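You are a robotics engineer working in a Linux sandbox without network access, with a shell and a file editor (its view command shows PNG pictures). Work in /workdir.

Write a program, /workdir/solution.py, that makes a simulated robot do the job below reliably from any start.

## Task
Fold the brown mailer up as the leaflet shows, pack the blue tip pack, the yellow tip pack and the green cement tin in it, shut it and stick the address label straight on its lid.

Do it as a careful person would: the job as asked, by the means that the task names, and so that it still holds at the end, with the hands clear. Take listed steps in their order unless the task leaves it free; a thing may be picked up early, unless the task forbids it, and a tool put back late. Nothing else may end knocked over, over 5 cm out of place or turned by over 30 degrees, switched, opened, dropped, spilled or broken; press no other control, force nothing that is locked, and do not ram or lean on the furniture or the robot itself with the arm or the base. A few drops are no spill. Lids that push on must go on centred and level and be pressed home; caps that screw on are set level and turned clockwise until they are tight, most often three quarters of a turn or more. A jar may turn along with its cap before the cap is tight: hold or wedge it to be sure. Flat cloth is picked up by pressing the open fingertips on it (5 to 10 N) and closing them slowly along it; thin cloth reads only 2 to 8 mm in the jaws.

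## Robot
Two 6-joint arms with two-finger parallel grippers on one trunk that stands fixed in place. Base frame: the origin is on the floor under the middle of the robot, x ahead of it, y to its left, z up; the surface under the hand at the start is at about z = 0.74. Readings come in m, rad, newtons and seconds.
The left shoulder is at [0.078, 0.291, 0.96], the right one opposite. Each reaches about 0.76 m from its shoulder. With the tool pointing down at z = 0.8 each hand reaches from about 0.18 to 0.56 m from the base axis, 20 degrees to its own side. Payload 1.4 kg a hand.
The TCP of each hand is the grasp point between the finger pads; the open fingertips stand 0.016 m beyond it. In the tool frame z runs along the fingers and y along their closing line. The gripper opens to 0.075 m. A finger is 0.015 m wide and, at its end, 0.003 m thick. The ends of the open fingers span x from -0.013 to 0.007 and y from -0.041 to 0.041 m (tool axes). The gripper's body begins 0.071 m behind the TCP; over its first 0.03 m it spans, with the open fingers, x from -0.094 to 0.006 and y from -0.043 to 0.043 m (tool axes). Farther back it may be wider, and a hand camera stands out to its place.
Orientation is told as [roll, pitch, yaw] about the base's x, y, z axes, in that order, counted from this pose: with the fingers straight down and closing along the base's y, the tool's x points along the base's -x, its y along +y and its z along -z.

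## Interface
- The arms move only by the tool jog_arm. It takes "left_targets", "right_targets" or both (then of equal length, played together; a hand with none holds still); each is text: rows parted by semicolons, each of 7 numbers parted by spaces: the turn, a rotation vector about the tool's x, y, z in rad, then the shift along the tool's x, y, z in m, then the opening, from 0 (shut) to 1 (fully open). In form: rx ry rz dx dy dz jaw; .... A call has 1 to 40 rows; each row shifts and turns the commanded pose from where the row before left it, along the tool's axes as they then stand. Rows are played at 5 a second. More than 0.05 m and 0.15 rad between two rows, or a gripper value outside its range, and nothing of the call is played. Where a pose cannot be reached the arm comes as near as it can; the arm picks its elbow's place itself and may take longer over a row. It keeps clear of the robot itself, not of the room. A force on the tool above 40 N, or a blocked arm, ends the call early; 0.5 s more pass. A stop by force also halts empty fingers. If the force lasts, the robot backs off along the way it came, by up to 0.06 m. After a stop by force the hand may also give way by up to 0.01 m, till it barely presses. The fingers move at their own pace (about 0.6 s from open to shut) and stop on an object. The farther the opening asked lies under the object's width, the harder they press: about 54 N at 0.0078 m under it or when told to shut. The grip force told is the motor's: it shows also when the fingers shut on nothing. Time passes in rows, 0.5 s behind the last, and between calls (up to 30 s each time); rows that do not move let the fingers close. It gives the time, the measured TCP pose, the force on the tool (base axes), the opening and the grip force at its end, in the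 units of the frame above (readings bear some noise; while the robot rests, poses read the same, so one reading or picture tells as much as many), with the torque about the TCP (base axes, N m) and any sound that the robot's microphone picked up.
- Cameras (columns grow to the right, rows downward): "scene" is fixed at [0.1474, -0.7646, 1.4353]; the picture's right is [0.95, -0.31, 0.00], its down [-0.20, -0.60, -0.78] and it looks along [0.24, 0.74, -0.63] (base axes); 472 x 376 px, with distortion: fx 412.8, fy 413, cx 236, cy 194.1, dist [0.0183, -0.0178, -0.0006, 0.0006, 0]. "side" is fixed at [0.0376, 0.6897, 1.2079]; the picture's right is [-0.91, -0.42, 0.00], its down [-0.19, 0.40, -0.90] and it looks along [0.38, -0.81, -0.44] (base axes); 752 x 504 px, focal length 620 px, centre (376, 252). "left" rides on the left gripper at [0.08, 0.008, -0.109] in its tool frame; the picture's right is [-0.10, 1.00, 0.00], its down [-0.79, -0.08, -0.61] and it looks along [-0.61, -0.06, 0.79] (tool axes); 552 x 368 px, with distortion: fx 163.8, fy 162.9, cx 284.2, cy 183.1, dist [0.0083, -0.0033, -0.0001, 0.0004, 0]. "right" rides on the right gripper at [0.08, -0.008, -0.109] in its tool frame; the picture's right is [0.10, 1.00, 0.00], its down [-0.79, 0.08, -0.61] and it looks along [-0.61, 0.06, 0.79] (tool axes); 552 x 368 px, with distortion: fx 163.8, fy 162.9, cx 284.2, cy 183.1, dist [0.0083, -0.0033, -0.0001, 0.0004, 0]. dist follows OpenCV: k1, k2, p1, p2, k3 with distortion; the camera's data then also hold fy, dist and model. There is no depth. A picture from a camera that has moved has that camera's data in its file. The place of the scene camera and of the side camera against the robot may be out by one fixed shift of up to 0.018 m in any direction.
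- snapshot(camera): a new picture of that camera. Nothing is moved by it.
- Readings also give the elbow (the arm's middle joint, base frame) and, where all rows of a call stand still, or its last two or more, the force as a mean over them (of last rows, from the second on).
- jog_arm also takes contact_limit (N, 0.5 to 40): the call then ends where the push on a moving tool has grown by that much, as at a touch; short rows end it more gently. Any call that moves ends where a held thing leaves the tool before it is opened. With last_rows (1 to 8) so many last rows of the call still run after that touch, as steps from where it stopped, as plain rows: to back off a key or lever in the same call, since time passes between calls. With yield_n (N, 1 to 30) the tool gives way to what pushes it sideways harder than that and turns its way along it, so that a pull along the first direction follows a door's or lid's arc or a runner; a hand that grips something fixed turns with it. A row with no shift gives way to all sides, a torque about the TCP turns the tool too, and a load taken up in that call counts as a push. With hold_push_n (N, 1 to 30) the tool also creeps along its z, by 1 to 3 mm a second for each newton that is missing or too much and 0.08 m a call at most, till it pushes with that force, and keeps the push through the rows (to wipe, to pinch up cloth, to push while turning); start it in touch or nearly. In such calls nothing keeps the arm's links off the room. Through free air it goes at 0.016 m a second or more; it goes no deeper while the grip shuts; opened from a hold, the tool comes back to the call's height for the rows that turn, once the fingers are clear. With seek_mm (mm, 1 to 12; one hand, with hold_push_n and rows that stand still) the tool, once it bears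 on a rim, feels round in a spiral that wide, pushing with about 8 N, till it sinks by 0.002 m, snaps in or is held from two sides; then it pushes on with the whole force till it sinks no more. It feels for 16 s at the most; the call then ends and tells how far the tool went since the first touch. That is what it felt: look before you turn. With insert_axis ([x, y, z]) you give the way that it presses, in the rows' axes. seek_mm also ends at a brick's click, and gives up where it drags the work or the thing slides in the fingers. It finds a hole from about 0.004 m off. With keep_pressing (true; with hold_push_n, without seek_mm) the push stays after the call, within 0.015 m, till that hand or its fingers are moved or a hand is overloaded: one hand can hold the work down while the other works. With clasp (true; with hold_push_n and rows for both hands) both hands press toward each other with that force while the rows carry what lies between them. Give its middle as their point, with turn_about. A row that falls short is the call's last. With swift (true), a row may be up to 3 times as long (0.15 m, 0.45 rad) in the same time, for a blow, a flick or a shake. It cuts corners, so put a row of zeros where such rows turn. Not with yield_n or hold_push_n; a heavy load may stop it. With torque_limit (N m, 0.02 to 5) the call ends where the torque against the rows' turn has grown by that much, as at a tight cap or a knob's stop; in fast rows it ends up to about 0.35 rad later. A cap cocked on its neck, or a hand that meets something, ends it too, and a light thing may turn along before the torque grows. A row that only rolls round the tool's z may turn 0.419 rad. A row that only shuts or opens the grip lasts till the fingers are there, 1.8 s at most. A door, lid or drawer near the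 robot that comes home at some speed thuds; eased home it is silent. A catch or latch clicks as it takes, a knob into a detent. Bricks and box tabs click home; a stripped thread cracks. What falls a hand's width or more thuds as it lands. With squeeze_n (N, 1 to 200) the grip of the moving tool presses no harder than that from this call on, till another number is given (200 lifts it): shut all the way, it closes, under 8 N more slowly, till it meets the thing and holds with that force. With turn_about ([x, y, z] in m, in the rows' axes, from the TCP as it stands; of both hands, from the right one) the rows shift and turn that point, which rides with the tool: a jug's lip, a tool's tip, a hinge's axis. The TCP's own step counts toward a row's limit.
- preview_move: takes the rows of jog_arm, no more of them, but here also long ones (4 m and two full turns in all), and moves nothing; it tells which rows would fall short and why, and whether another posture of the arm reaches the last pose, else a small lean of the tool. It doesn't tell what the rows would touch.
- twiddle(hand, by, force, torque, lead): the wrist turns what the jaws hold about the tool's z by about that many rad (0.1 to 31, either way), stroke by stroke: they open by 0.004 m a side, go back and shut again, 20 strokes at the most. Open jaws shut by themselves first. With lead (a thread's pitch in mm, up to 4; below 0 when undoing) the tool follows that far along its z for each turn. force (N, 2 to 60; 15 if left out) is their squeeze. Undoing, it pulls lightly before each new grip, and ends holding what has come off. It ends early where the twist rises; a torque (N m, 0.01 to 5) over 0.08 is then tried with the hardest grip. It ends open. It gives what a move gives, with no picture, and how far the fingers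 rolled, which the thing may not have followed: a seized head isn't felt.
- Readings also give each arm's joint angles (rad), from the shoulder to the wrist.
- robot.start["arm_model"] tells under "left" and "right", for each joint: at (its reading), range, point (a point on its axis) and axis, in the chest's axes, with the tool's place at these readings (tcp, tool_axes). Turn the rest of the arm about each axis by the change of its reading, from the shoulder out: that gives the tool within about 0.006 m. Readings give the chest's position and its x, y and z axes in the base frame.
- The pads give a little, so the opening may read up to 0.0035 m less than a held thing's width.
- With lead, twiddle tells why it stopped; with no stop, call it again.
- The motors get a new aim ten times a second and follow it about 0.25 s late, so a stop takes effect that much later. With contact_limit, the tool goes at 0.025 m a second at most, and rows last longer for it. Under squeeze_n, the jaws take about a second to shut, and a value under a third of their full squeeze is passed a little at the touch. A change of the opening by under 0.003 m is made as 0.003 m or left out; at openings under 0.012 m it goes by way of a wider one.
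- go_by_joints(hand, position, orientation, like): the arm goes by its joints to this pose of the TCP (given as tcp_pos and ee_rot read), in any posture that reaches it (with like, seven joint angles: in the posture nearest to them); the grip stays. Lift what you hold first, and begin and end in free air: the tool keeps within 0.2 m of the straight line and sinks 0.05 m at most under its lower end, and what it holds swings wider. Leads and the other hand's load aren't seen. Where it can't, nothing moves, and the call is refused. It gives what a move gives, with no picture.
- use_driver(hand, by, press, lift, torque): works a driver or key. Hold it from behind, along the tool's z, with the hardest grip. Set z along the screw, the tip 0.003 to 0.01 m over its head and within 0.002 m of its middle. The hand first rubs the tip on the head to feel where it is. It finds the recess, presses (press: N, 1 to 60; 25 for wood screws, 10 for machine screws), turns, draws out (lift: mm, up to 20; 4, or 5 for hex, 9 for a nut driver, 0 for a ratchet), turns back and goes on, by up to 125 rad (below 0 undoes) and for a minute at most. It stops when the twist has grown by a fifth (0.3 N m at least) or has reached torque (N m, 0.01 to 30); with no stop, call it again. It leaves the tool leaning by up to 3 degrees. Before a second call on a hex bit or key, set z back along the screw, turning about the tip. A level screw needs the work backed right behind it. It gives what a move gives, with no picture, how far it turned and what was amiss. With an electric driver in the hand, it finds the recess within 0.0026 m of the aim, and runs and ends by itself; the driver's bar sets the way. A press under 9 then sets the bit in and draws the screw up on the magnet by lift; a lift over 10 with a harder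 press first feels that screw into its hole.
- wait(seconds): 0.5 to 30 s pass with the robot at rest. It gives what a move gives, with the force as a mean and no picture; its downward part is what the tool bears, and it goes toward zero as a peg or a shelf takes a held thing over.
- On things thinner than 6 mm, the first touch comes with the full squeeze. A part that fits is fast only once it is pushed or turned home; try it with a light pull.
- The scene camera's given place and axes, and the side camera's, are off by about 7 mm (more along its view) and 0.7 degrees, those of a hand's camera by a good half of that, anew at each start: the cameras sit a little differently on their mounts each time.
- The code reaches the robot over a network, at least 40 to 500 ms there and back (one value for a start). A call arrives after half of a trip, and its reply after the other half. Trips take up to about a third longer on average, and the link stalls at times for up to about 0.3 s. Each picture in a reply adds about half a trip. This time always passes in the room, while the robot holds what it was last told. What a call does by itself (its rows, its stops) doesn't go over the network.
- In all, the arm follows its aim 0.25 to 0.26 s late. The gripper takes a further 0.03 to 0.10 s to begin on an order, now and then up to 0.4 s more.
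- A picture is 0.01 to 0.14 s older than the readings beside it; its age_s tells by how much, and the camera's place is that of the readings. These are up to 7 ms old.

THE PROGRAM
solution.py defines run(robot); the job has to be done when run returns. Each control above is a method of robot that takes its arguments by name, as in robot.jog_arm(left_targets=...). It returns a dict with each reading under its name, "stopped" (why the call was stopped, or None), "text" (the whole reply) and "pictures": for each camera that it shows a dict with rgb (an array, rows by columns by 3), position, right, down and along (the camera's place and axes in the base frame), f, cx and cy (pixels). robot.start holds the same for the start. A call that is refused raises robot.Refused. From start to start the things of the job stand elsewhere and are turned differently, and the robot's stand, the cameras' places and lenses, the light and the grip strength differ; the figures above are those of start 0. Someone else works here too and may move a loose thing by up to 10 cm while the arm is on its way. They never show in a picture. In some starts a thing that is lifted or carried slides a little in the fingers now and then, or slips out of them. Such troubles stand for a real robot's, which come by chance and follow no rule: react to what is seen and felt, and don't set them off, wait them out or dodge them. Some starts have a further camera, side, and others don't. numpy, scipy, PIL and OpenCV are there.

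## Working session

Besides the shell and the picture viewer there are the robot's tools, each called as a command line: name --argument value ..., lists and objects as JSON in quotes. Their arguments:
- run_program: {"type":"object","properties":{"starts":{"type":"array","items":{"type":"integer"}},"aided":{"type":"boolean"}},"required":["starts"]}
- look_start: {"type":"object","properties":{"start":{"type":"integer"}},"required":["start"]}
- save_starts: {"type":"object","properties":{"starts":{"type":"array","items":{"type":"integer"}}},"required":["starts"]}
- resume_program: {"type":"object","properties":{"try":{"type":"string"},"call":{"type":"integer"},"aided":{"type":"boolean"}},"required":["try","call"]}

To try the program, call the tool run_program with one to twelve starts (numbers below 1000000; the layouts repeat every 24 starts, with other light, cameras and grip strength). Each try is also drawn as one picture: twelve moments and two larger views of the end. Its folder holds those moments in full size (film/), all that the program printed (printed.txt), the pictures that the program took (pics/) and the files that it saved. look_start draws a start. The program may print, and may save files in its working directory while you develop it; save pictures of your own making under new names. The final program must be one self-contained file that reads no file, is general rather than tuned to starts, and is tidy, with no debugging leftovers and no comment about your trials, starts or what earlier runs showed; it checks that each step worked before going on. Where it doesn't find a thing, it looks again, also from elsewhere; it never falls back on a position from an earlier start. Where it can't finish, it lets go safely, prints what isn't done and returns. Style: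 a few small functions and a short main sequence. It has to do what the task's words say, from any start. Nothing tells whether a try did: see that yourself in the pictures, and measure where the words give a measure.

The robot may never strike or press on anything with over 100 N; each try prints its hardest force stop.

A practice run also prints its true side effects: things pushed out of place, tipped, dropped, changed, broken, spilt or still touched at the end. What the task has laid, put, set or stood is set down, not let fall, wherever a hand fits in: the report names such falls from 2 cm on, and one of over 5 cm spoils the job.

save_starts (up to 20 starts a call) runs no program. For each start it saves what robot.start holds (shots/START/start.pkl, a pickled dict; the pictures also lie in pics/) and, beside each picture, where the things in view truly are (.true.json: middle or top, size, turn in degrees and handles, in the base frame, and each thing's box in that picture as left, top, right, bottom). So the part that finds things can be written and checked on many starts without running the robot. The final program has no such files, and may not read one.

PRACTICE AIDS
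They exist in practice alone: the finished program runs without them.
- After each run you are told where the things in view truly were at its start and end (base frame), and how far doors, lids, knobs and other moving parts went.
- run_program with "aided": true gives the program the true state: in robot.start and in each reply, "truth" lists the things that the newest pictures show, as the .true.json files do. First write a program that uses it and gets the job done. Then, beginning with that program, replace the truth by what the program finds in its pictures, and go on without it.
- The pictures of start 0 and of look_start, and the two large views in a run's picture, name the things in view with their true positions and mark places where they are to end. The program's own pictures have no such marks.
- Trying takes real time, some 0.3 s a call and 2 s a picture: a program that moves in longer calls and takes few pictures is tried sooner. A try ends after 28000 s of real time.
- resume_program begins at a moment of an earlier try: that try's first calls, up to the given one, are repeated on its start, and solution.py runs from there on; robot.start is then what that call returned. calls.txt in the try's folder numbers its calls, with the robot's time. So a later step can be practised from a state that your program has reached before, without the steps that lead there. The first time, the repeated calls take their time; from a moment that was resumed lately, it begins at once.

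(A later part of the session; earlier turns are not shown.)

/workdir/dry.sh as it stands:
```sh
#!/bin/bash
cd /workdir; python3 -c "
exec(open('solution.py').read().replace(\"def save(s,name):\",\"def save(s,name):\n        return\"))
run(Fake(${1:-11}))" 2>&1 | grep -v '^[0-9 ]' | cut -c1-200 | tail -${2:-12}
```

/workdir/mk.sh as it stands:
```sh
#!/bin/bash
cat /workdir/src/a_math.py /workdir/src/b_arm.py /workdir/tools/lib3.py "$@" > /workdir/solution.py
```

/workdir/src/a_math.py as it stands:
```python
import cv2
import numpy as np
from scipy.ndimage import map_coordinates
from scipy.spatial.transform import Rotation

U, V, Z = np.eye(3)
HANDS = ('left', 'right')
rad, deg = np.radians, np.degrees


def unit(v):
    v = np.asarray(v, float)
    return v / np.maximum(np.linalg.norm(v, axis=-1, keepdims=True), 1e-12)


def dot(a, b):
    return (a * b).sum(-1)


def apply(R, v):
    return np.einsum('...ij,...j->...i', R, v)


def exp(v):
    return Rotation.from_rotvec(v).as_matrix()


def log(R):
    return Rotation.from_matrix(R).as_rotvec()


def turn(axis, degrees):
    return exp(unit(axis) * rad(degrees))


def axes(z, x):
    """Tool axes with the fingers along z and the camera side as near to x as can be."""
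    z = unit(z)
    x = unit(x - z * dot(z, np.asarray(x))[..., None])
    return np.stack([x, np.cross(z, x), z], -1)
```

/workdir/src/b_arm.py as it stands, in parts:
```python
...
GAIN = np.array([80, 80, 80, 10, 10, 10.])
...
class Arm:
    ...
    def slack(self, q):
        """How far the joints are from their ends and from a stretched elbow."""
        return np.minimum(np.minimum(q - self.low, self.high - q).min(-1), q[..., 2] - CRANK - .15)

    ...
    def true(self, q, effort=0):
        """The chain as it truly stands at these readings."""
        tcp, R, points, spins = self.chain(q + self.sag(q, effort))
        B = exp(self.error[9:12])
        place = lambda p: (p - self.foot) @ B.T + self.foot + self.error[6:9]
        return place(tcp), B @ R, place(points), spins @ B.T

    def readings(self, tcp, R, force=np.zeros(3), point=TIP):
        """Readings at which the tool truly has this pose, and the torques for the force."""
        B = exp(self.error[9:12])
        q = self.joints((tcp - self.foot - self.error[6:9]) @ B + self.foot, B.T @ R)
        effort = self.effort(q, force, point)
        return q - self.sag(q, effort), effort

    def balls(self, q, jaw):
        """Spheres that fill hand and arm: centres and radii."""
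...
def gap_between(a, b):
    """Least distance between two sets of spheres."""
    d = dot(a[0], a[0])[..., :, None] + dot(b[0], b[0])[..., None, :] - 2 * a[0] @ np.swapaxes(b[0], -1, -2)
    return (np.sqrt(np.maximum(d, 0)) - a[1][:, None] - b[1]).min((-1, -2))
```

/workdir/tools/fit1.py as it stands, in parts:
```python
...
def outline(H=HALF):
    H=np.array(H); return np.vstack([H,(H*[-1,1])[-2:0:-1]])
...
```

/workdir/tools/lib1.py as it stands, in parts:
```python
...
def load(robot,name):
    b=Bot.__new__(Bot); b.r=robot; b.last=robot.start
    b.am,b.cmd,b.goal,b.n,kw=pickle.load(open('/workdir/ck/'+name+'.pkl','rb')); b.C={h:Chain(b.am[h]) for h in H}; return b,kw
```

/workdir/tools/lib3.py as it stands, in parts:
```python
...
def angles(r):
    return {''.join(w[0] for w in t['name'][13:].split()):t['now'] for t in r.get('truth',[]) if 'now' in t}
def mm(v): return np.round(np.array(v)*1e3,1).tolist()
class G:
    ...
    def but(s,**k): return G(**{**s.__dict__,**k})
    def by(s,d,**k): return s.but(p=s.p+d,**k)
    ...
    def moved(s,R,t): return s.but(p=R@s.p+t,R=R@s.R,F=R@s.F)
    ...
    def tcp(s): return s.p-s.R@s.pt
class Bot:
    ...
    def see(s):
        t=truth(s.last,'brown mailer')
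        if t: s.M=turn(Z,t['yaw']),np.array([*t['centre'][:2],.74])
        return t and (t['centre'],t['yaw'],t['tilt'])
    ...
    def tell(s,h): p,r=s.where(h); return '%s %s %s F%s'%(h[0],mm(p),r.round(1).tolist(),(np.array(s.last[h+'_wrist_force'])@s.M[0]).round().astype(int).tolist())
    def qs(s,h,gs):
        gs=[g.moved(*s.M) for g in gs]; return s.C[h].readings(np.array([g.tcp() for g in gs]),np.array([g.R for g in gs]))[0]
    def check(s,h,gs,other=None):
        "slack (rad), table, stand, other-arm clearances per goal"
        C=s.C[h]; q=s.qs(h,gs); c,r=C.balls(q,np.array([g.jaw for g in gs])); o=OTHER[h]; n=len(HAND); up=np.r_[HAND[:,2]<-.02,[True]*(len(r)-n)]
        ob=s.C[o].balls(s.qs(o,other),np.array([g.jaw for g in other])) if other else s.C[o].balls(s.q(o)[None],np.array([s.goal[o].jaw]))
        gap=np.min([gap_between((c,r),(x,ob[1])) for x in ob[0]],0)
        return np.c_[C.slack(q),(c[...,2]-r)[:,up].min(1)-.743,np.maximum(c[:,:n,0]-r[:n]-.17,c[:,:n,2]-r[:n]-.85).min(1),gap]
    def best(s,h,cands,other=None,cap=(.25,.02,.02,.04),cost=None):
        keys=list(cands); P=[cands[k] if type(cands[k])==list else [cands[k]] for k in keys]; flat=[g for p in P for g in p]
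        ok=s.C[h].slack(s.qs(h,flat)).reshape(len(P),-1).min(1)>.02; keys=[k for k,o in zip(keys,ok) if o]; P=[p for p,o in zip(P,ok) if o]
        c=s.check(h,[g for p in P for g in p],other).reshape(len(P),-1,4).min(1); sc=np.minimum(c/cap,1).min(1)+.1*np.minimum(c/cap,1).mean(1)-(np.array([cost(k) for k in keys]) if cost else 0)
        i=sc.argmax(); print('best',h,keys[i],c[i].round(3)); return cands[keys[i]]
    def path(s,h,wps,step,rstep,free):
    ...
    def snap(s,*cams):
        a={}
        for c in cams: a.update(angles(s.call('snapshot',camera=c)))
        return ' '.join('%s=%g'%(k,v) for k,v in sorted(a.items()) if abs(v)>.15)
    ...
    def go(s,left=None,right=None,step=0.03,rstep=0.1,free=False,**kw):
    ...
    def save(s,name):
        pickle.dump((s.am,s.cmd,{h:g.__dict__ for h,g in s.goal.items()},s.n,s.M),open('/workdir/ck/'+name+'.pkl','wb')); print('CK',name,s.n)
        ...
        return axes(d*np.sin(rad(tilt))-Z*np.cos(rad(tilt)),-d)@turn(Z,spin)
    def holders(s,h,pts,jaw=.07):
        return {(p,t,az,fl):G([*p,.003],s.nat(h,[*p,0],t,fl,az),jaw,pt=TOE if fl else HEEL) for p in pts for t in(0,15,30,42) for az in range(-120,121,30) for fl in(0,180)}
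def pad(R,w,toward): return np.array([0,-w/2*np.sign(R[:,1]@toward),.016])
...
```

resume_program --try "runs/029_start11" --call 5 --aided true

```text
start 11: the program ran to its end; ended at 105 s after 43 calls; force stops 0; side effects: parcel is still touched; parcel front is still touched; picture: runs/030_start11/film.png
truly, at the start (base frame, m): brown mailer middle [0.421, -0.001, 0.741], turned -98.0 degrees; blue tip pack middle [0.369, 0.274, 0.749], turned -116.0 degrees; brown mailer inside top [0.425, -0.001, 0.743], turned -98.0 degrees; yellow tip pack middle [0.551, 0.285, 0.749], turned 166.0 degrees; green cement tin middle [0.632, 0.184, 0.748], turned 66.0 degrees; address label middle [0.54, -0.367, 0.815], turned -99.0 degrees; brown mailer right front ear middle [0.313, -0.107, 0.741], turned to -0.0 degrees (shut 90.0, open 0.0); brown mailer right outer wall middle [0.402, -0.135, 0.741], turned to -0.0 degrees (shut 90.0, open 0.0); brown mailer right wall top middle [0.396, -0.174, 0.741], turned to 0.0 degrees (shut 90.0, open 0.0); brown mailer right inner wall middle [0.391, -0.213, 0.741], turned to 0.0 degrees (shut 90.0, open 0.0); brown mailer front wall middle [0.329, 0.012, 0.741], turned to -0.0 degrees (shut 90.0, open 0.0); brown mailer right back ear middle [0.495, -0.133, 0.741], turned to 0.0 degrees (shut 90.0, open 0.0); brown mailer back wall middle [0.513, -0.014, 0.741], turned to -0.0 degrees (shut 90.0, open 0.0); brown mailer left front ear middle [0.347, 0.131, 0.741], turned to -0.0 degrees (shut 90.0, open 0.0); brown mailer right lid wing middle [0.587, -0.139, 0.741], turned to 0.0 degrees (shut 90.0, open 0.0); brown mailer left outer wall middle [0.439, 0.133, 0.741], turned to -0.0 degrees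 (shut 90.0, open 0.0)
truly, at the end (base frame, m): brown mailer middle [0.421, -0.001, 0.742], turned -98.0 degrees; blue tip pack middle [0.369, 0.274, 0.749], turned -116.0 degrees; brown mailer inside top [0.425, -0.002, 0.743], turned -98.0 degrees; yellow tip pack middle [0.551, 0.285, 0.749], turned 166.0 degrees; green cement tin middle [0.632, 0.184, 0.748], turned 66.0 degrees; address label middle [0.54, -0.367, 0.815], turned -99.0 degrees; brown mailer left front ear middle [0.347, 0.131, 0.742], turned to 0.0 degrees (shut 90.0, open 0.0); brown mailer right front ear middle [0.316, -0.085, 0.767], turned to 84.4 degrees (shut 90.0, open 0.0); brown mailer front wall middle [0.329, 0.012, 0.741], turned to -0.0 degrees (shut 90.0, open 0.0); brown mailer left outer wall middle [0.44, 0.133, 0.742], turned to 0.0 degrees (shut 90.0, open 0.0); brown mailer right outer wall middle [0.402, -0.135, 0.742], turned to -0.0 degrees (shut 90.0, open 0.0); brown mailer right wall top middle [0.396, -0.174, 0.742], turned to -0.0 degrees (shut 90.0, open 0.0); brown mailer right inner wall middle [0.391, -0.213, 0.742], turned to 0.0 degrees (shut 90.0, open 0.0); brown mailer left wall top middle [0.445, 0.172, 0.742], turned to -0.0 degrees (shut 90.0, open 0.0); brown mailer left inner wall middle [0.451, 0.211, 0.742], turned to -0.0 degrees (shut 90.0, open 0.0); brown mailer left back ear middle [0.528, 0.105, 0.742], turned to 0.0 degrees (shut 90.0, open 0.0)
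truly, parts that move: brown mailer right front ear turns from 90 (shut) to 0 (open) degrees: -0 at the start, -0 to 163.3 on the way, 84.4 at the end; brown mailer right outer wall turns from 90 (shut) to 0 (open) degrees: -0 at the start, -0 to -0 on the way, -0 at the end; brown mailer right wall top turns from 90 (shut) to 0 (open) degrees: 0 at the start, 0 to 0 on the way, -0 at the end; brown mailer right inner wall turns from 90 (shut) to 0 (open) degrees: 0 at the start, 0 to 0 on the way, 0 at the end; brown mailer front wall turns from 90 (shut) to 0 (open) degrees: -0 at the start, -0 to -0 on the way, -0 at the end; brown mailer right back ear turns from 90 (shut) to 0 (open) degrees: 0 at the start, 0 to 0 on the way, 0 at the end; brown mailer back wall turns from 90 (shut) to 0 (open) degrees: -0 at the start, -0 to -0 on the way, -0 at the end; brown mailer left front ear turns from 90 (shut) to 0 (open) degrees: -0 at the start, -0 to -0 on the way, 0 at the end
rfe=35.8
   rest rfe=12.8
70 r [135.2, -88.7, 33.4] [-0.4, -4.9, -0.2] F[7, 0, 3] rfe=41.9 rest rfe=18.1 later rfe=18.1
90 r [131.3, -87.5, 37.0] [0.1, -6.9, -0.3] F[9, 1, 5] rfe=47.2 rest rfe=20.8 later rfe=20.8
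110 r [99.6, -90.0, 35.0] [-0.3, -3.7, 0.3] F[2, -1, 1] rfe=89.7 rest rfe=43.6 later rfe=43.6
130 r [77.2, -88.1, 30.8] [-0.2, -0.9, 0.0] F[3, -1, 1] rfe=124.2 rest rfe=62.7 later rfe=62.7
150 r [67.5, -88.4, 21.7] [-0.3, -0.8, -0.1] F[2, -3, 2] rfe=146.4 rest rfe=74.8 later rfe=74.7
165 r [61.5, -88.3, 12.8] [-0.1, -0.7, 0.1] F[1, 0, 1] rfe=163.3 rest rfe=84.5 later rfe=84.4
CK e 48
```

```bash
cd /workdir
sed -n 1,12p tools/fit1.py | cut -c1-400; python3 - <<'EOF'
import json,glob,numpy as np,cv2,sys
sys.path.insert(0,'tools')
names=set()
for s in range(24):
    for f in glob.glob(f'shots/{s}/pics/*.true.json'):
        for t in json.load(open(f))['things']: names.add(t['name'])
print(names)
t=json.load(open('shots/11/pics/000_scene.true.json'))['things']
for x in t:
    if 'mailer' not in x['name'] or x['name']=='brown mailer': print(x)
EOF
```

```text
import sys; sys.path.insert(0,'/workdir/tools')
from kin import *; from cam import project
import cv2,pickle
from scipy.ndimage import map_coordinates
HALF=[(0,-.117),(.006,-.1185),(.0105,-.123),(.012,-.13),(.0902,-.1299),(.1238,-.1254),(.1478,-.1118),(.1478,-.062),(.149,-.0582),(.1735,-.0582),(.1745,-.0541),(.2498,-.051),(.2498,-.041),(.2518,-.038),(.2518,-.021),(.2498,-.018),(.2498,.018),(.2518,.021),(.2518,.038),(.2498,.041),(.2498,.051),(.1745,.0541),(.1735,.0582),(.149,.0582),(.1478,.062),(.1478,.1118),(.1238,.1254),(.1,.1273),(.095,.13),(.
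def outline(H=HALF):
    H=np.array(H); return np.vstack([H,(H*[-1,1])[-2:0:-1]])
def samples(poly,step=0.004):
    P=[];Tn=[]
    for a,b in zip(poly,np.roll(poly,-1,0)):
        L=np.linalg.norm(b-a)
        if L<0.007: continue
{'brown mailer left inner wall', 'brown mailer left wall top', 'black polish lid', 'brown mailer lid', 'brown mailer left front ear', 'dauber brush', 'brown mailer right outer wall', 'brown mailer right front ear', 'brown mailer front wall', 'brown mailer tuck flap', 'yellow tip pack', 'brown mailer inside', 'brown mailer back wall', 'brown mailer', 'address label', 'brown mailer left outer wall', 'label feeder', 'brown mailer right wall top', 'brown mailer right inner wall', 'brown mailer left lid wing', 'brown polish tin', 'brown mailer right lid wing', 'brown mailer right back ear', 'green cement tin', 'white dye bottle', 'brown mailer left back ear', 'blue tip pack'}
{'name': 'brown mailer', 'centre': [0.421, -0.001, 0.741], 'size': [0.196, 0.113, 0.003], 'yaw': -98.0, 'tilt': 0, 'foot_top_z': [0.74, 0.743], 'box': [210, 160, 285, 222]}
{'name': 'blue tip pack', 'centre': [0.369, 0.274, 0.749], 'size': [0.085, 0.05, 0.018], 'yaw': -116.0, 'tilt': 0, 'foot_top_z': [0.74, 0.758], 'box': [270, 116, 301, 137]}
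{'name': 'yellow tip pack', 'centre': [0.551, 0.285, 0.749], 'size': [0.085, 0.05, 0.018], 'yaw': 166.0, 'tilt': 0, 'foot_top_z': [0.74, 0.758], 'box': [321, 137, 353, 164]}
{'name': 'green cement tin', 'centre': [0.632, 0.184, 0.748], 'size': [0.056, 0.056, 0.017], 'yaw': 66.0, 'tilt': 0, 'foot_top_z': [0.74, 0.757], 'box': [334, 174, 355, 192]}
{'name': 'address label', 'centre': [0.54, -0.367, 0.815], 'size': [0.076, 0.114, 0.0], 'yaw': -99.0, 'tilt': 0, 'foot_top_z': [0.814, 0.816], 'box': [162, 276, 223, 338]}
```

```bash
cd /workdir && cat > tools/layouts.py <<'EOF'
import json,glob,numpy as np,cv2,sys,pickle
sys.path.insert(0,'/workdir/tools')
from fit1 import outline
L={}
for s in range(24):
    d={}
    for f in glob.glob(f'/workdir/shots/{s}/pics/*.true.json'):
        for t in json.load(open(f))['things']: d[t['name']]=t
    L[s]=d
if __name__=='__main__':
  S=230; tiles=[]
  for s in range(24):
    W,Hh=260,200; px=lambda p:np.round(np.c_[W/2-np.array(p)[:,1]*S,Hh-(np.array(p)[:,0]-.08)*S]*8).astype(np.int32)
    # rectified scene picture as background
    j=json.load(open(f'/workdir/shots/{s}/pics/000_scene.json')); im=cv2.imread(f'/workdir/shots/{s}/pics/000_scene.png')
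    st=pickle.load(open(f'/workdir/shots/{s}/start.pkl','rb')); c=st['pictures']['scene']; im=np.ascontiguousarray(c['rgb'][...,::-1])
    yy,xx=np.mgrid[:Hh,:W]; P=np.stack([(Hh-yy)/S+.08,(W/2-xx)/S,0*xx+.74],-1)-c['position']; z=P@np.array(c['along'])
    im=cv2.remap(im,(c['f']*(P@np.array(c['right']))/z+c['cx']).astype('f4'),(c['f']*(P@np.array(c['down']))/z+c['cy']).astype('f4'),cv2.INTER_LINEAR)
    for n,t in L[s].items():
        a=np.radians(t.get('yaw',0)); R=np.array([[np.cos(a),-np.sin(a)],[np.sin(a),np.cos(a)]])
        if n=='brown mailer': P=outline()
        elif 'mailer' in n: continue
        else: P=np.array([[1,1],[1,-1],[-1,-1],[-1,1]])*t['size'][:2]/2
        cv2.polylines(im,[px(P@R.T+t['centre'][:2])],True,(0,255,255) if n=='brown mailer' else (0,0,255),1,cv2.LINE_AA,3)
    cv2.polylines(im,[px([[.16,.5],[.16,-.5]])],False,(255,0,0),1,cv2.LINE_AA,3); cv2.putText(im,str(s),(3,15),0,.5,(0,255,0),1); tiles.append(im)
  cv2.imwrite('/workdir/v/layouts.png',np.vstack([np.hstack(tiles[i:i+6]) for i in range(0,24,6)]))
EOF
python3 tools/layouts.py
```

```text
(no output)
```

View /workdir/v/layouts.png

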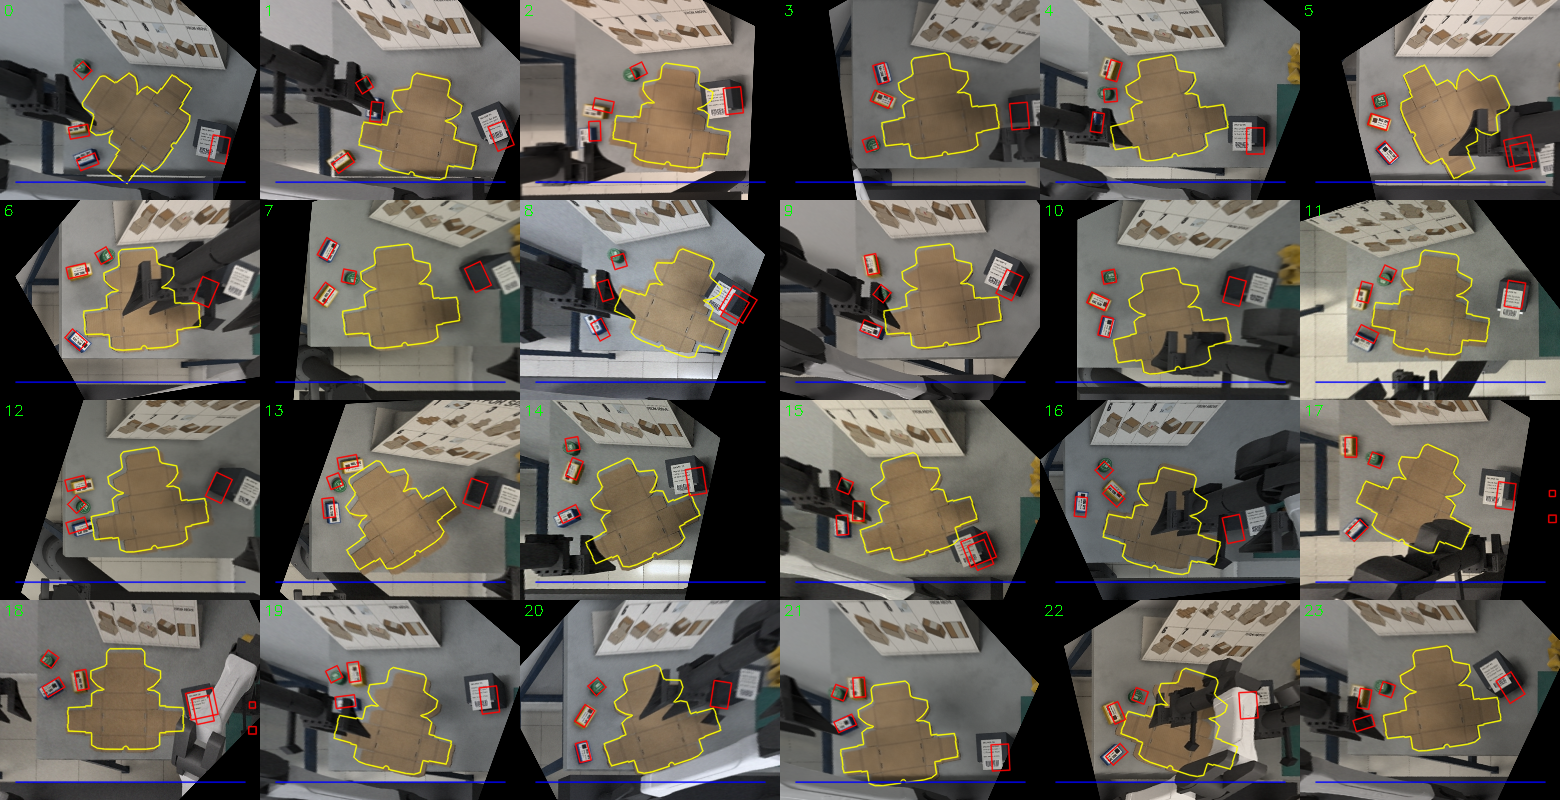

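```bash
cd /workdir
cat > src/c_box.py <<'EOF'
# ---------------------------------------------------------------- the mailer

TABLE, CARD = .74, .003
SIDES = {'left': -1, 'right': 1}


def mirrored(half):
    return half + [(-u, v) for u, v in half[::-1]]


def blank():
    """Every panel of the flat blank: parent, a point of its crease, the way it points, and its outline."""
    ear = [(.095, .062), (.1478, .062), (.1478, .1118), (.1238, .1254), (.095, .1278)]
    wing = [(.087, .1305), (.095, .1305), (.1211, .145), (.137, .1598), (.1515, .1786), (.1515, .2104), (.087, .2333)]
    panels = {
        'base': (None, (0, 0), U, mirrored([(.0982, -.0563), (.0982, .0563)])),
        'front': ('base', (0, -.0563), -V, mirrored([(.095, -.1295), (.095, -.0563)])),
        'back': ('base', (0, .0563), V, mirrored([(.095, .0563), (.095, .1298)])),
        'lid': ('back', (0, .1298), V, mirrored([(.087, .1298), (.087, .2388)])),
        'tuck': ('lid', (0, .2388), V, mirrored([(.083, .2388), (.0828, .2885), (.0784, .2978), (.0684, .3065)]))}
    for side, s in SIDES.items():
        for name, parent, hinge, outline in [
                ('front ear', 'front', (.095, -.095), [(u, -v) for u, v in ear[::-1]]),
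                ('back ear', 'back', (.095, .095), ear), ('wing', 'lid', (.087, .185), wing),
                ('outer', 'base', (.0982, 0), [(.0982, -.0582), (.1712, -.0582), (.1712, .0582), (.0982, .0582)]),
                ('top', side + ' outer', (.1712, 0), [(.1712, -.056), (.178, -.0541), (.178, .0541), (.1712, .056)]),
                ('inner', side + ' top', (.178, 0), [(.178, -.0541), (.25, -.051), (.25, .051), (.178, .0541)])]:
            panels[f'{side} {name}'] = (parent, (s * hinge[0], hinge[1]), s * U, [(s * u, v) for u, v in outline[::s]])
    return {name: Panel(*spec) for name, spec in panels.items()}


class Panel:
    def __init__(self, parent, hinge, way, outline):
        self.parent, self.way, self.axis = parent, way, np.cross(way, Z)
        self.hinge = np.array([*hinge, CARD / 2])
        self.outline = np.c_[outline, np.full(len(outline), CARD / 2)]
        self.normals = unit(np.cross(np.roll(self.outline, -1, 0) - self.outline, Z))
        self.length = dot(self.outline - self.hinge, way).max()


PANELS = blank()


def fold(angles):
    """Turn and shift that carry each panel from the flat blank to its place, for crease angles in degrees."""
    frames = {'base': (np.eye(3), np.zeros(3))}
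    for name, panel in list(PANELS.items())[1:]:
        R, t = frames[panel.parent]
        T = turn(panel.axis, angles.get(name, 0))
        frames[name] = R @ T, t + R @ (panel.hinge - T @ panel.hinge)
    return frames


def card_gap(centres, radii, angles, skip=()):
    """Least distance of spheres, given in the mailer's frame, from its panels."""
    gap = np.full(centres.shape[:-2], np.inf)
    for name, (R, t) in fold(angles).items():
        if name not in skip:
            panel, p = PANELS[name], (centres - t) @ R
            beside = np.maximum((p @ panel.normals.T - dot(panel.outline, panel.normals)).max(-1), 0)
            gap = np.minimum(gap, (np.hypot(beside, p[..., 2] - CARD / 2) - radii).min(-1) - CARD / 2)
    return gap
EOF
sed -i 's#b_arm.py#b_arm.py /workdir/src/c_box.py#' mk.sh
cat > exp/prim.py <<'EOF'
def crease(name,A):
    P=PANELS[name]; R,t=fold(A)[P.parent]; return R@P.hinge+t,R@P.axis,R@P.way,R@Z
def flap(name,A,a):
    o,ax,d,n=crease(name,A); T=turn(ax,a); return o,ax,T@d,T@n
def lift_path(name,A,along,sx,W,push,tau,to,L=None,lean=12,k=.7):
    o,ax,d,n=crease(name,A); L=L or PANELS[name].length; R0=axes(-Z,ax*sx); c=pad(R0,W,-d)
    g=G(o+ax*along+d*(L+.006)-Z*.001,turn(-ax,lean)@R0,W,pt=c); g1=g.by(-d*.007,F=-d*push-Z*2)
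    def at(a):
        _,_,r,t=flap(name,A,a); return G(o+ax*along+r*(L-.001)-t*.001,turn(-ax,lean-k*a)@R0,W,-r*push+t*tau*min(1,a/14),c)
    return g,g1,at
def do_lift(b,h,g,g1,at,to):
    b.go(**{h:[g,g.but(F=[0,0,-2])]},step=.004); b.go(**{h:[g1,g1]}); s=b.tell(h)
    b.go(**{h:[at(a) for a in np.linspace(0,to,int(to/4)+2)]},rstep=1); print('lift',s,'|',b.tell(h),b.snap(h))
    e=b.g(h); r=unit(e.p-g1.p*[1,1,0])*0; out=unit(g.p-g1.p); b.go(**{h:[e.by(out*.008,F=[0,0,0]),e.by(out*.025+Z*.01,F=[0,0,0])]})
def sweep(name,A,along,sx,W,a,lean,s=.015,tau=2,push=2,L=None,tilt=0):
    "rear pad pushes the outer face; lean>0: hand leans to the outside"
    o,ax,d,n=crease(name,A); L=L or PANELS[name].length; R0=axes(-n,ax*sx); R=turn(-ax,lean)@turn(d,tilt)@R0; c=pad(R0,W,-d)
    _,_,r,t=flap(name,A,a); e=o+ax*along+r*L-t*.0015; f=turn(-ax,lean)@-n
    return G(e+s*(f if f@t<0 else -r),R,W,-r*push+t*tau,c)
EOF
cat > exp/e19.py <<'EOF'
def run(robot):
    b=Bot(robot,11); W=.04; A={}
    g,g1,at=lift_path('front',A,-.045,-1,W,11,4,40,L=.0715)
    sw=lambda a,**k: sweep('front',A,-.045,-1,W,a,np.interp(a,[15,60,120,165],[25,15,0,0]),**{'tau':4,'push':2,**k})
    P=[g,g.by([0,-.01,.03]),at(20),at(40),sw(20),sw(60),sw(115)]; print('c',b.check('right',P)[:,:3].min(0),b.check('right',[sw(140),sw(165)])[:,:3].min(0))
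    hold=b.best('left',b.holders('left',[(u,.02) for u in(-.09,-.07,-.05,-.03,-.01)],.06),P,cap=(.15,.01,.01,.02),cost=lambda k:-k[0][0]*3)
    hold2=b.best('left',b.holders('left',[(u,.06) for u in(-.11,-.09,-.07,-.05,-.03,-.01)],.06),P[4:]+[sw(140),sw(165)],cap=(.15,.01,.01,.02),cost=lambda k:-k[0][0]*3)
    b.go(right=g.by([0,0,.06]),free=True); b.go(right=g.by([0,0,.015])); b.go(hold.by([-.03,0,.06]),free=True); b.go([hold.by([0,0,.01]),hold]); b.go(hold.but(F=[0,0,-28])); b.save('h')
    do_lift(b,'right',g,g1,at,36); print('rest',b.snap('right'),b.see())
    e=sw(14,tau=0,push=0); b.go(right=[e.by([0,-.015,.01]),e.by([0,-.008,0]),e],step=.01)
    for a0,a1 in((14,60),(60,90),(90,115)):
        b.go(right=[sw(a) for a in np.linspace(a0,a1,int((a1-a0)/6)+1)]); print(a1,mm(sw(a1).p),b.tell('right'),b.snap('right'))
    b.go(right=[sw(a,tau=0,push=0) for a in(100,85,70,55,45)]); print('rest',b.snap('right'),b.see())
    b.go([hold,hold.by([0,0,.015]),hold2.by([0,0,.015]),hold2,hold2.but(F=[0,0,-28])]); b.save('f')
    for a0,a1 in((55,140),(140,168)):
        b.go(right=[sw(a) for a in np.linspace(a0,a1,int((a1-a0)/6)+1)]); print(a1,mm(sw(a1).p),b.tell('right'),b.snap('right'))
    b.go(right=[sw(a,tau=0,push=0) for a in(160,145,130,115,100,85,70)]); print('rest',b.snap('right','side'),b.see()); b.save('g')
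EOF
./mk.sh exp/prim.py exp/e19.py && ./dry.sh 11 20 | head -4
```

```text
c [0.4612 0.0355 0.0466] [0.5497 0.056  0.2034]
best left ((-0.09, 0.02), 42, -90, 0) [0.25  0.026 0.222 0.017]
best left ((-0.11, 0.06), 42, -90, 0) [0.263 0.026 0.264 0.031]
lift r [118.4, -96.0, 197.7] [-8.3, 6.6, -82.9] F[0, 0, 1] | r [118.3, -96.2, 197.8] [12.3, -11.6, -82.4] F[0, 0, 1] 
```

```bash
cd /workdir && cat > exp/e19.py <<'EOF'
def run(robot):
    b=Bot(robot,11); W=.04; A={}
    g,g1,at=lift_path('front',A,-.035,-1,W,11,4,40,L=.0715)
    sw=lambda a,**k: sweep('front',A,-.05,-1,W,a,np.interp(a,[15,60,120,165],[25,20,5,0]),**{'tau':4,'push':2,**k})
    P=[g,g.by([0,-.01,.03]),at(20),at(36),sw(20),sw(60)]; print('c',b.check('right',P)[:,:3].min(0),b.check('right',[sw(140),sw(165)])[:,:3].min(0))
    hold=b.best('left',b.holders('left',[(u,.02) for u in(-.09,-.07,-.05,-.03,-.01)],.06),P,cap=(.15,.01,.01,.02),cost=lambda k:-k[0][0]*5)
    hold2=b.best('left',b.holders('left',[(u,.055) for u in(-.11,-.09,-.07,-.05,-.03,-.01)],.06),[sw(60),sw(90),sw(115),sw(140),sw(165)],cap=(.15,.01,.01,.02),cost=lambda k:-k[0][0]*3)
    b.go(right=g.by([0,0,.06]),free=True); b.go(right=g.by([0,0,.015])); b.go(hold.by([-.03,0,.06]),free=True); b.go([hold.by([0,0,.01]),hold]); b.go(hold.but(F=[0,0,-28])); b.save('h')
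    do_lift(b,'right',g,g1,at,32); print('rest',b.snap('right'),b.see())
    e=sw(12,tau=0,push=0,s=.011); b.go(right=[e.by([0,-.015,.01]),e.by([0,-.008,0]),e],step=.01)
    def S(a0,a1): b.go(right=[sw(a) for a in np.linspace(a0,a1,int((a1-a0)/6)+1)]); print(a1,mm(sw(a1).p),b.tell('right'),b.snap('right'))
    S(18,60); b.go(right=[sw(a,tau=0,push=0) for a in(45,30,18)]); print('rest',b.snap('right'),b.see())
    b.go([hold,hold.by([0,0,.015]),hold2.by([0,0,.015]),hold2,hold2.but(F=[0,0,-28])]); b.save('f')
    S(24,90); S(90,140); S(140,168)
    b.go(right=[sw(a,tau=0,push=0) for a in(160,145,130,115,100,85,70)]); print('rest',b.snap('right','side'),b.see()); b.save('g')
EOF
./mk.sh exp/prim.py exp/e19.py && ./dry.sh 11 20 | head -3
```

```text
c [0.5053 0.0355 0.0444] [0.5929 0.056  0.1991]
best left ((-0.01, 0.02), 30, -90, 180) [0.523 0.012 0.24  0.024]
best left ((-0.09, 0.055), 42, -90, 0) [0.265 0.026 0.256 0.019]
```

run_program --starts '[11]' --aided true

```text
start 11: the program ran to its end; ended at 16 s after 7 calls; force stops 0; side effects: parcel is still touched; parcel front is still touched; picture: runs/031_start11/film.png
truly, at the start (base frame, m): brown mailer middle [0.421, -0.001, 0.741], turned -98.0 degrees; blue tip pack middle [0.369, 0.274, 0.749], turned -116.0 degrees; brown mailer inside top [0.425, -0.001, 0.743], turned -98.0 degrees; yellow tip pack middle [0.551, 0.285, 0.749], turned 166.0 degrees; green cement tin middle [0.632, 0.184, 0.748], turned 66.0 degrees; address label middle [0.54, -0.367, 0.815], turned -99.0 degrees; brown mailer right front ear middle [0.313, -0.107, 0.741], turned to -0.0 degrees (shut 90.0, open 0.0); brown mailer right outer wall middle [0.402, -0.135, 0.741], turned to -0.0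 degrees (shut 90.0, open 0.0); brown mailer right wall top middle [0.396, -0.174, 0.741], turned to 0.0 degrees (shut 90.0, open 0.0); brown mailer right inner wall middle [0.391, -0.213, 0.741], turned to 0.0 degrees (shut 90.0, open 0.0); brown mailer front wall middle [0.329, 0.012, 0.741], turned to -0.0 degrees (shut 90.0, open 0.0); brown mailer right back ear middle [0.495, -0.133, 0.741], turned to 0.0 degrees (shut 90.0, open 0.0); brown mailer back wall middle [0.513, -0.014, 0.741], turned to -0.0 degrees (shut 90.0, open 0.0); brown mailer left front ear middle [0.347, 0.131, 0.741], turned to -0.0 degrees (shut 90.0, open 0.0); brown mailer right lid wing middle [0.587, -0.139, 0.741], turned to 0.0 degrees (shut 90.0, open 0.0); brown mailer left outer wall middle [0.439, 0.133, 0.741], turned to -0.0 degrees (shut 90.0, open 0.0)
truly, at the end (base frame, m): brown mailer middle [0.421, -0.001, 0.741], turned -98.0 degrees; blue tip pack middle [0.369, 0.274, 0.749], turned -116.0 degrees; brown mailer inside top [0.425, -0.001, 0.743], turned -98.0 degrees; yellow tip pack middle [0.551, 0.285, 0.749], turned 166.0 degrees; green cement tin middle [0.632, 0.184, 0.748], turned 66.0 degrees; address label middle [0.54, -0.367, 0.815], turned -99.0 degrees; brown mailer front wall middle [0.329, 0.012, 0.741], turned to -0.0 degrees (shut 90.0, open 0.0); brown mailer back wall middle [0.513, -0.014, 0.741], turned to 0.0 degrees (shut 90.0, open 0.0); brown mailer right front ear middle [0.313, -0.107, 0.742], turned to 0.0 degrees (shut 90.0, open 0.0); brown mailer left outer wall middle [0.439, 0.133, 0.741], turned to 0.0 degrees (shut 90.0, open 0.0); brown mailer left back ear middle [0.528, 0.105, 0.741], turned to 0.0 degrees (shut 90.0, open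 0.0); brown mailer right outer wall middle [0.402, -0.135, 0.741], turned to 0.0 degrees (shut 90.0, open 0.0); brown mailer right back ear middle [0.495, -0.133, 0.741], turned to 0.0 degrees (shut 90.0, open 0.0); brown mailer left front ear middle [0.347, 0.131, 0.742], turned to 0.0 degrees (shut 90.0, open 0.0); brown mailer left wall top middle [0.445, 0.172, 0.742], turned to -0.0 degrees (shut 90.0, open 0.0); brown mailer lid middle [0.603, -0.026, 0.741], turned to -0.0 degrees (shut 90.0, open 0.0)
truly, parts that move: brown mailer right front ear turns from 90 (shut) to 0 (open) degrees: -0 at the start, -0 to -0 on the way, 0 at the end; brown mailer right outer wall turns from 90 (shut) to 0 (open) degrees: -0 at the start, -0 to -0 on the way, 0 at the end; brown mailer right wall top turns from 90 (shut) to 0 (open) degrees: 0 at the start, 0 to 0 on the way, 0 at the end; brown mailer right inner wall turns from 90 (shut) to 0 (open) degrees: 0 at the start, 0 to 0 on the way, 0 at the end; brown mailer front wall turns from 90 (shut) to 0 (open) degrees: -0 at the start, -0 to -0 on the way, -0 at the end; brown mailer right back ear turns from 90 (shut) to 0 (open) degrees: 0 at the start, 0 to 0 on the way, 0 at the end; brown mailer back wall turns from 90 (shut) to 0 (open) degrees: -0 at the start, -0 to -0 on the way, 0 at the end; brown mailer left front ear turns from 90 (shut) to 0 (open) degrees: -0 at the start, -0 to -0 on the way, 0 at the end
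c [0.5053 0.0355 0.0444] [0.5929 0.056  0.1991]
best left ((-0.01, 0.02), 30, -90, 180) [0.523 0.012 0.24  0.024]
best left ((-0.09, 0.055), 42, -90, 0) [0.265 0.026 0.256 0.019]
CK h 5
NOTE right hand out of reach, approached as far as the arm can: row 2 (row 2: the arm would meet the other arm; short by 0.015 m and 0.052 rad)
```

```bash
cd /workdir && python3 - <<'EOF'
s=open('tools/lib3.py').read()
s=s.replace("""    def qs(s,h,gs):
        gs=[g.moved(*s.M) for g in gs]; return s.C[h].readings(np.array([g.tcp() for g in gs]),np.array([g.R for g in gs]))[0]""",
"""    def qs(s,h,gs,cmd=0):
        gs=[g.moved(*s.M) for g in gs]; q,t=s.C[h].readings(np.array([g.tcp() for g in gs]),np.array([g.R for g in gs]),np.array([g.F for g in gs]),np.array([g.pt for g in gs])); return q+cmd*t/GAIN""")
s=s.replace("""        return np.c_[C.slack(q),""","""        if other:
            cc=C.balls(s.qs(h,gs,1),np.array([g.jaw for g in gs])); oc=s.C[o].balls(s.qs(o,other,1),np.array([g.jaw for g in other]))[0]
            gap=np.min([gap]+[gap_between(cc,(x,r)) for x in oc],0)
        return np.c_[C.slack(q),""")
s=s.replace("def holders(s,h,pts,jaw=.07):","def holders(s,h,pts,jaw=.07,F=0):").replace("jaw,pt=TOE if fl else HEEL) for p","jaw,[0,0,-F],pt=TOE if fl else HEEL) for p")
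s=s.replace("i=sc.argmax(); print('best',h,keys[i],c[i].round(3)); return cands[keys[i]]","i=sc.argmax(); print('best',h,keys[i],c[i].round(3)); g=cands[keys[i]]; return g if type(g)==list else g.but(F=[0,0,0])")
open('tools/lib3.py','w').write(s)
s=open('exp/e19.py').read()
s=s.replace(".06),P",".06,28),P").replace(".06),[sw",".06,28),[sw").replace("W=.04","W=.028").replace("L=.0715)","L=.0715,lean=16,k=.4)").replace("P=[g,","P=[g,g1,").replace("cap=(.15,.01,.01,.02)","cap=(.15,.008,.01,.022)").replace("-.035,-1","-.045,-1")
open('exp/e19.py','w').write(s)
EOF
./mk.sh exp/prim.py exp/e19.py && ./dry.sh 11 20 | head -3
```

```text
Traceback (most recent call last):
AssertionError: ('IK', 'left', array([0.4457, 0.0046, 0.7634]), array([0.421 , 0.8351, 1.6713, 0.4693, 1.0918, 2.1619]))
c [0.7769 0.034  0.0424] [0.6099 0.0551 0.1952]
```

```bash
cd /workdir && python3 - <<'EOF'
s=open('exp/e19.py').read()
s=s.replace("b.go([hold,hold.by([0,0,.015]),hold2.by([0,0,.015]),hold2,hold2.but(F=[0,0,-28])])","b.go([hold,hold.by([0,0,.04])]); b.go(hold2.by([0,0,.04]),free=True); b.go([hold2,hold2.but(F=[0,0,-28])])")
open('exp/e19.py','w').write(s)
EOF
./mk.sh exp/prim.py exp/e19.py && ./dry.sh 11 30 | head -5
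```

```text
c [0.7769 0.034  0.0424] [0.6099 0.0551 0.1952]
best left ((-0.01, 0.02), 30, -60, 180) [0.16  0.006 0.216 0.024]
best left ((-0.09, 0.055), 42, -90, 0) [0.265 0.022 0.256 0.026]
lift r [124.3, -95.3, 197.9] [-11.5, 9.5, -82.7] F[0, 0, 1] | r [124.3, -95.5, 198.0] [-1.1, 0.2, -83.1] F[0, 0, 1] 
rest  ([0.421, -0.001, 0.741], -98.0, 0)
```

run_program --starts '[11]' --aided true

```text
start 11: the program ran to its end; ended at 49 s after 28 calls; force stops 0; side effects: parcel back is still touched; parcel left side is still touched; picture: runs/032_start11/film.png
truly, at the start (base frame, m): brown mailer middle [0.421, -0.001, 0.741], turned -98.0 degrees; blue tip pack middle [0.369, 0.274, 0.749], turned -116.0 degrees; brown mailer inside top [0.425, -0.001, 0.743], turned -98.0 degrees; yellow tip pack middle [0.551, 0.285, 0.749], turned 166.0 degrees; green cement tin middle [0.632, 0.184, 0.748], turned 66.0 degrees; address label middle [0.54, -0.367, 0.815], turned -99.0 degrees; brown mailer right front ear middle [0.313, -0.107, 0.741], turned to -0.0 degrees (shut 90.0, open 0.0); brown mailer right outer wall middle [0.402, -0.135, 0.741], turned to -0.0 degrees (shut 90.0, open 0.0); brown mailer right wall top middle [0.396, -0.174, 0.741], turned to 0.0 degrees (shut 90.0, open 0.0); brown mailer right inner wall middle [0.391, -0.213, 0.741], turned to 0.0 degrees (shut 90.0, open 0.0); brown mailer front wall middle [0.329, 0.012, 0.741], turned to -0.0 degrees (shut 90.0, open 0.0); brown mailer right back ear middle [0.495, -0.133, 0.741], turned to 0.0 degrees (shut 90.0, open 0.0); brown mailer back wall middle [0.513, -0.014, 0.741], turned to -0.0 degrees (shut 90.0, open 0.0); brown mailer left front ear middle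 [0.347, 0.131, 0.741], turned to -0.0 degrees (shut 90.0, open 0.0); brown mailer right lid wing middle [0.587, -0.139, 0.741], turned to 0.0 degrees (shut 90.0, open 0.0); brown mailer left outer wall middle [0.439, 0.133, 0.741], turned to -0.0 degrees (shut 90.0, open 0.0)
truly, at the end (base frame, m): brown mailer middle [0.43, 0.002, 0.742], turned -95.0 degrees; blue tip pack middle [0.369, 0.274, 0.749], turned -116.0 degrees; brown mailer inside top [0.434, 0.001, 0.743], turned -95.0 degrees; yellow tip pack middle [0.551, 0.285, 0.749], turned 166.0 degrees; green cement tin middle [0.632, 0.184, 0.748], turned 66.0 degrees; address label middle [0.54, -0.367, 0.815], turned -99.0 degrees; brown mailer left back ear middle [0.531, 0.114, 0.742], turned to 0.0 degrees (shut 90.0, open 0.0); brown mailer left outer wall middle [0.441, 0.136, 0.741], turned to 0.0 degrees (shut 90.0, open 0.0); brown mailer front wall middle [0.337, 0.009, 0.742], turned to 0.0 degrees (shut 90.0, open 0.0); brown mailer left wall top middle [0.444, 0.176, 0.742], turned to 0.0 degrees (shut 90.0, open 0.0); brown mailer right front ear middle [0.328, -0.11, 0.742], turned to 0.0 degrees (shut 90.0, open 0.0); brown mailer back wall middle [0.523, -0.006, 0.741], turned to -0.0 degrees (shut 90.0, open 0.0); brown mailer left lid wing middle [0.623, 0.1, 0.742], turned to 0.0 degrees (shut 90.0, open 0.0); brown mailer left inner wall middle [0.448, 0.215, 0.742], turned to -0.0 degrees (shut 90.0, open 0.0); brown mailer right outer wall middle [0.418, -0.133, 0.742], turned to 0.1 degrees (shut 90.0, open 0.0); brown mailer left front ear middle [0.349, 0.129, 0.742], turned to 0.0 degrees (shut 90.0, open 0.0)
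truly, parts that move: brown mailer right front ear turns from 90 (shut) to 0 (open) degrees: -0 at the start, -0 to -0 on the way, 0 at the end; brown mailer right outer wall turns from 90 (shut) to 0 (open) degrees: -0 at the start, -0 to 0.2 on the way, 0.1 at the end; brown mailer right wall top turns from 90 (shut) to 0 (open) degrees: 0 at the start, 0 to 0.1 on the way, 0.1 at the end; brown mailer right inner wall turns from 90 (shut) to 0 (open) degrees: 0 at the start, 0 to 0 on the way, 0 at the end; brown mailer front wall turns from 90 (shut) to 0 (open) degrees: -0 at the start, -0 to -0 on the way, 0 at the end; brown mailer right back ear turns from 90 (shut) to 0 (open) degrees: 0 at the start, 0 to 0.1 on the way, 0.1 at the end; brown mailer back wall turns from 90 (shut) to 0 (open) degrees: -0 at the start, -0 to -0 on the way, -0 at the end; brown mailer left front ear turns from 90 (shut) to 0 (open) degrees: -0 at the start, -0 to -0 on the way, 0 at the end
c [0.7769 0.034  0.0424] [0.6099 0.0551 0.1952]
best left ((-0.01, 0.02), 30, -60, 180) [0.16  0.006 0.216 0.024]
best left ((-0.09, 0.055), 42, -90, 0) [0.265 0.022 0.256 0.026]
CK h 5
lift r [38.7, -78.4, 13.4] [9.7, 1.7, -1.8] F[2, -1, 0] | r [31.6, -49.2, 47.8] [14.2, 2.9, -0.7] F[6, -4, 1] row=0.2
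rest row=0.2 ([0.43, 0.002, 0.741], -95.0, 0)
60 [50.0, -89.1, 50.0] r [44.6, -64.2, 60.2] [5.1, 1.4, -0.8] F[2, -1, 0] row=0.2
rest row=0.2 ([0.43, 0.002, 0.741], -95.0, 0)
CK f 19
90 [50.0, -57.8, 59.7] r [46.2, -35.2, 61.5] [4.5, 1.2, -0.6] F[4, -3, 0] row=0.2
140 [50.0, -12.7, 40.1] r [49.6, -8.7, 29.9] [0.5, 0.5, -0.1] F[0, 0, 0] row=0.2
168 [50.0, 0.3, 15.1] r [51.4, -10.4, 4.3] [-2.3, -0.4, -0.1] F[3, -4, 1] 
rest  ([0.43, 0.002, 0.742], -95.0, 0)
CK g 28
```

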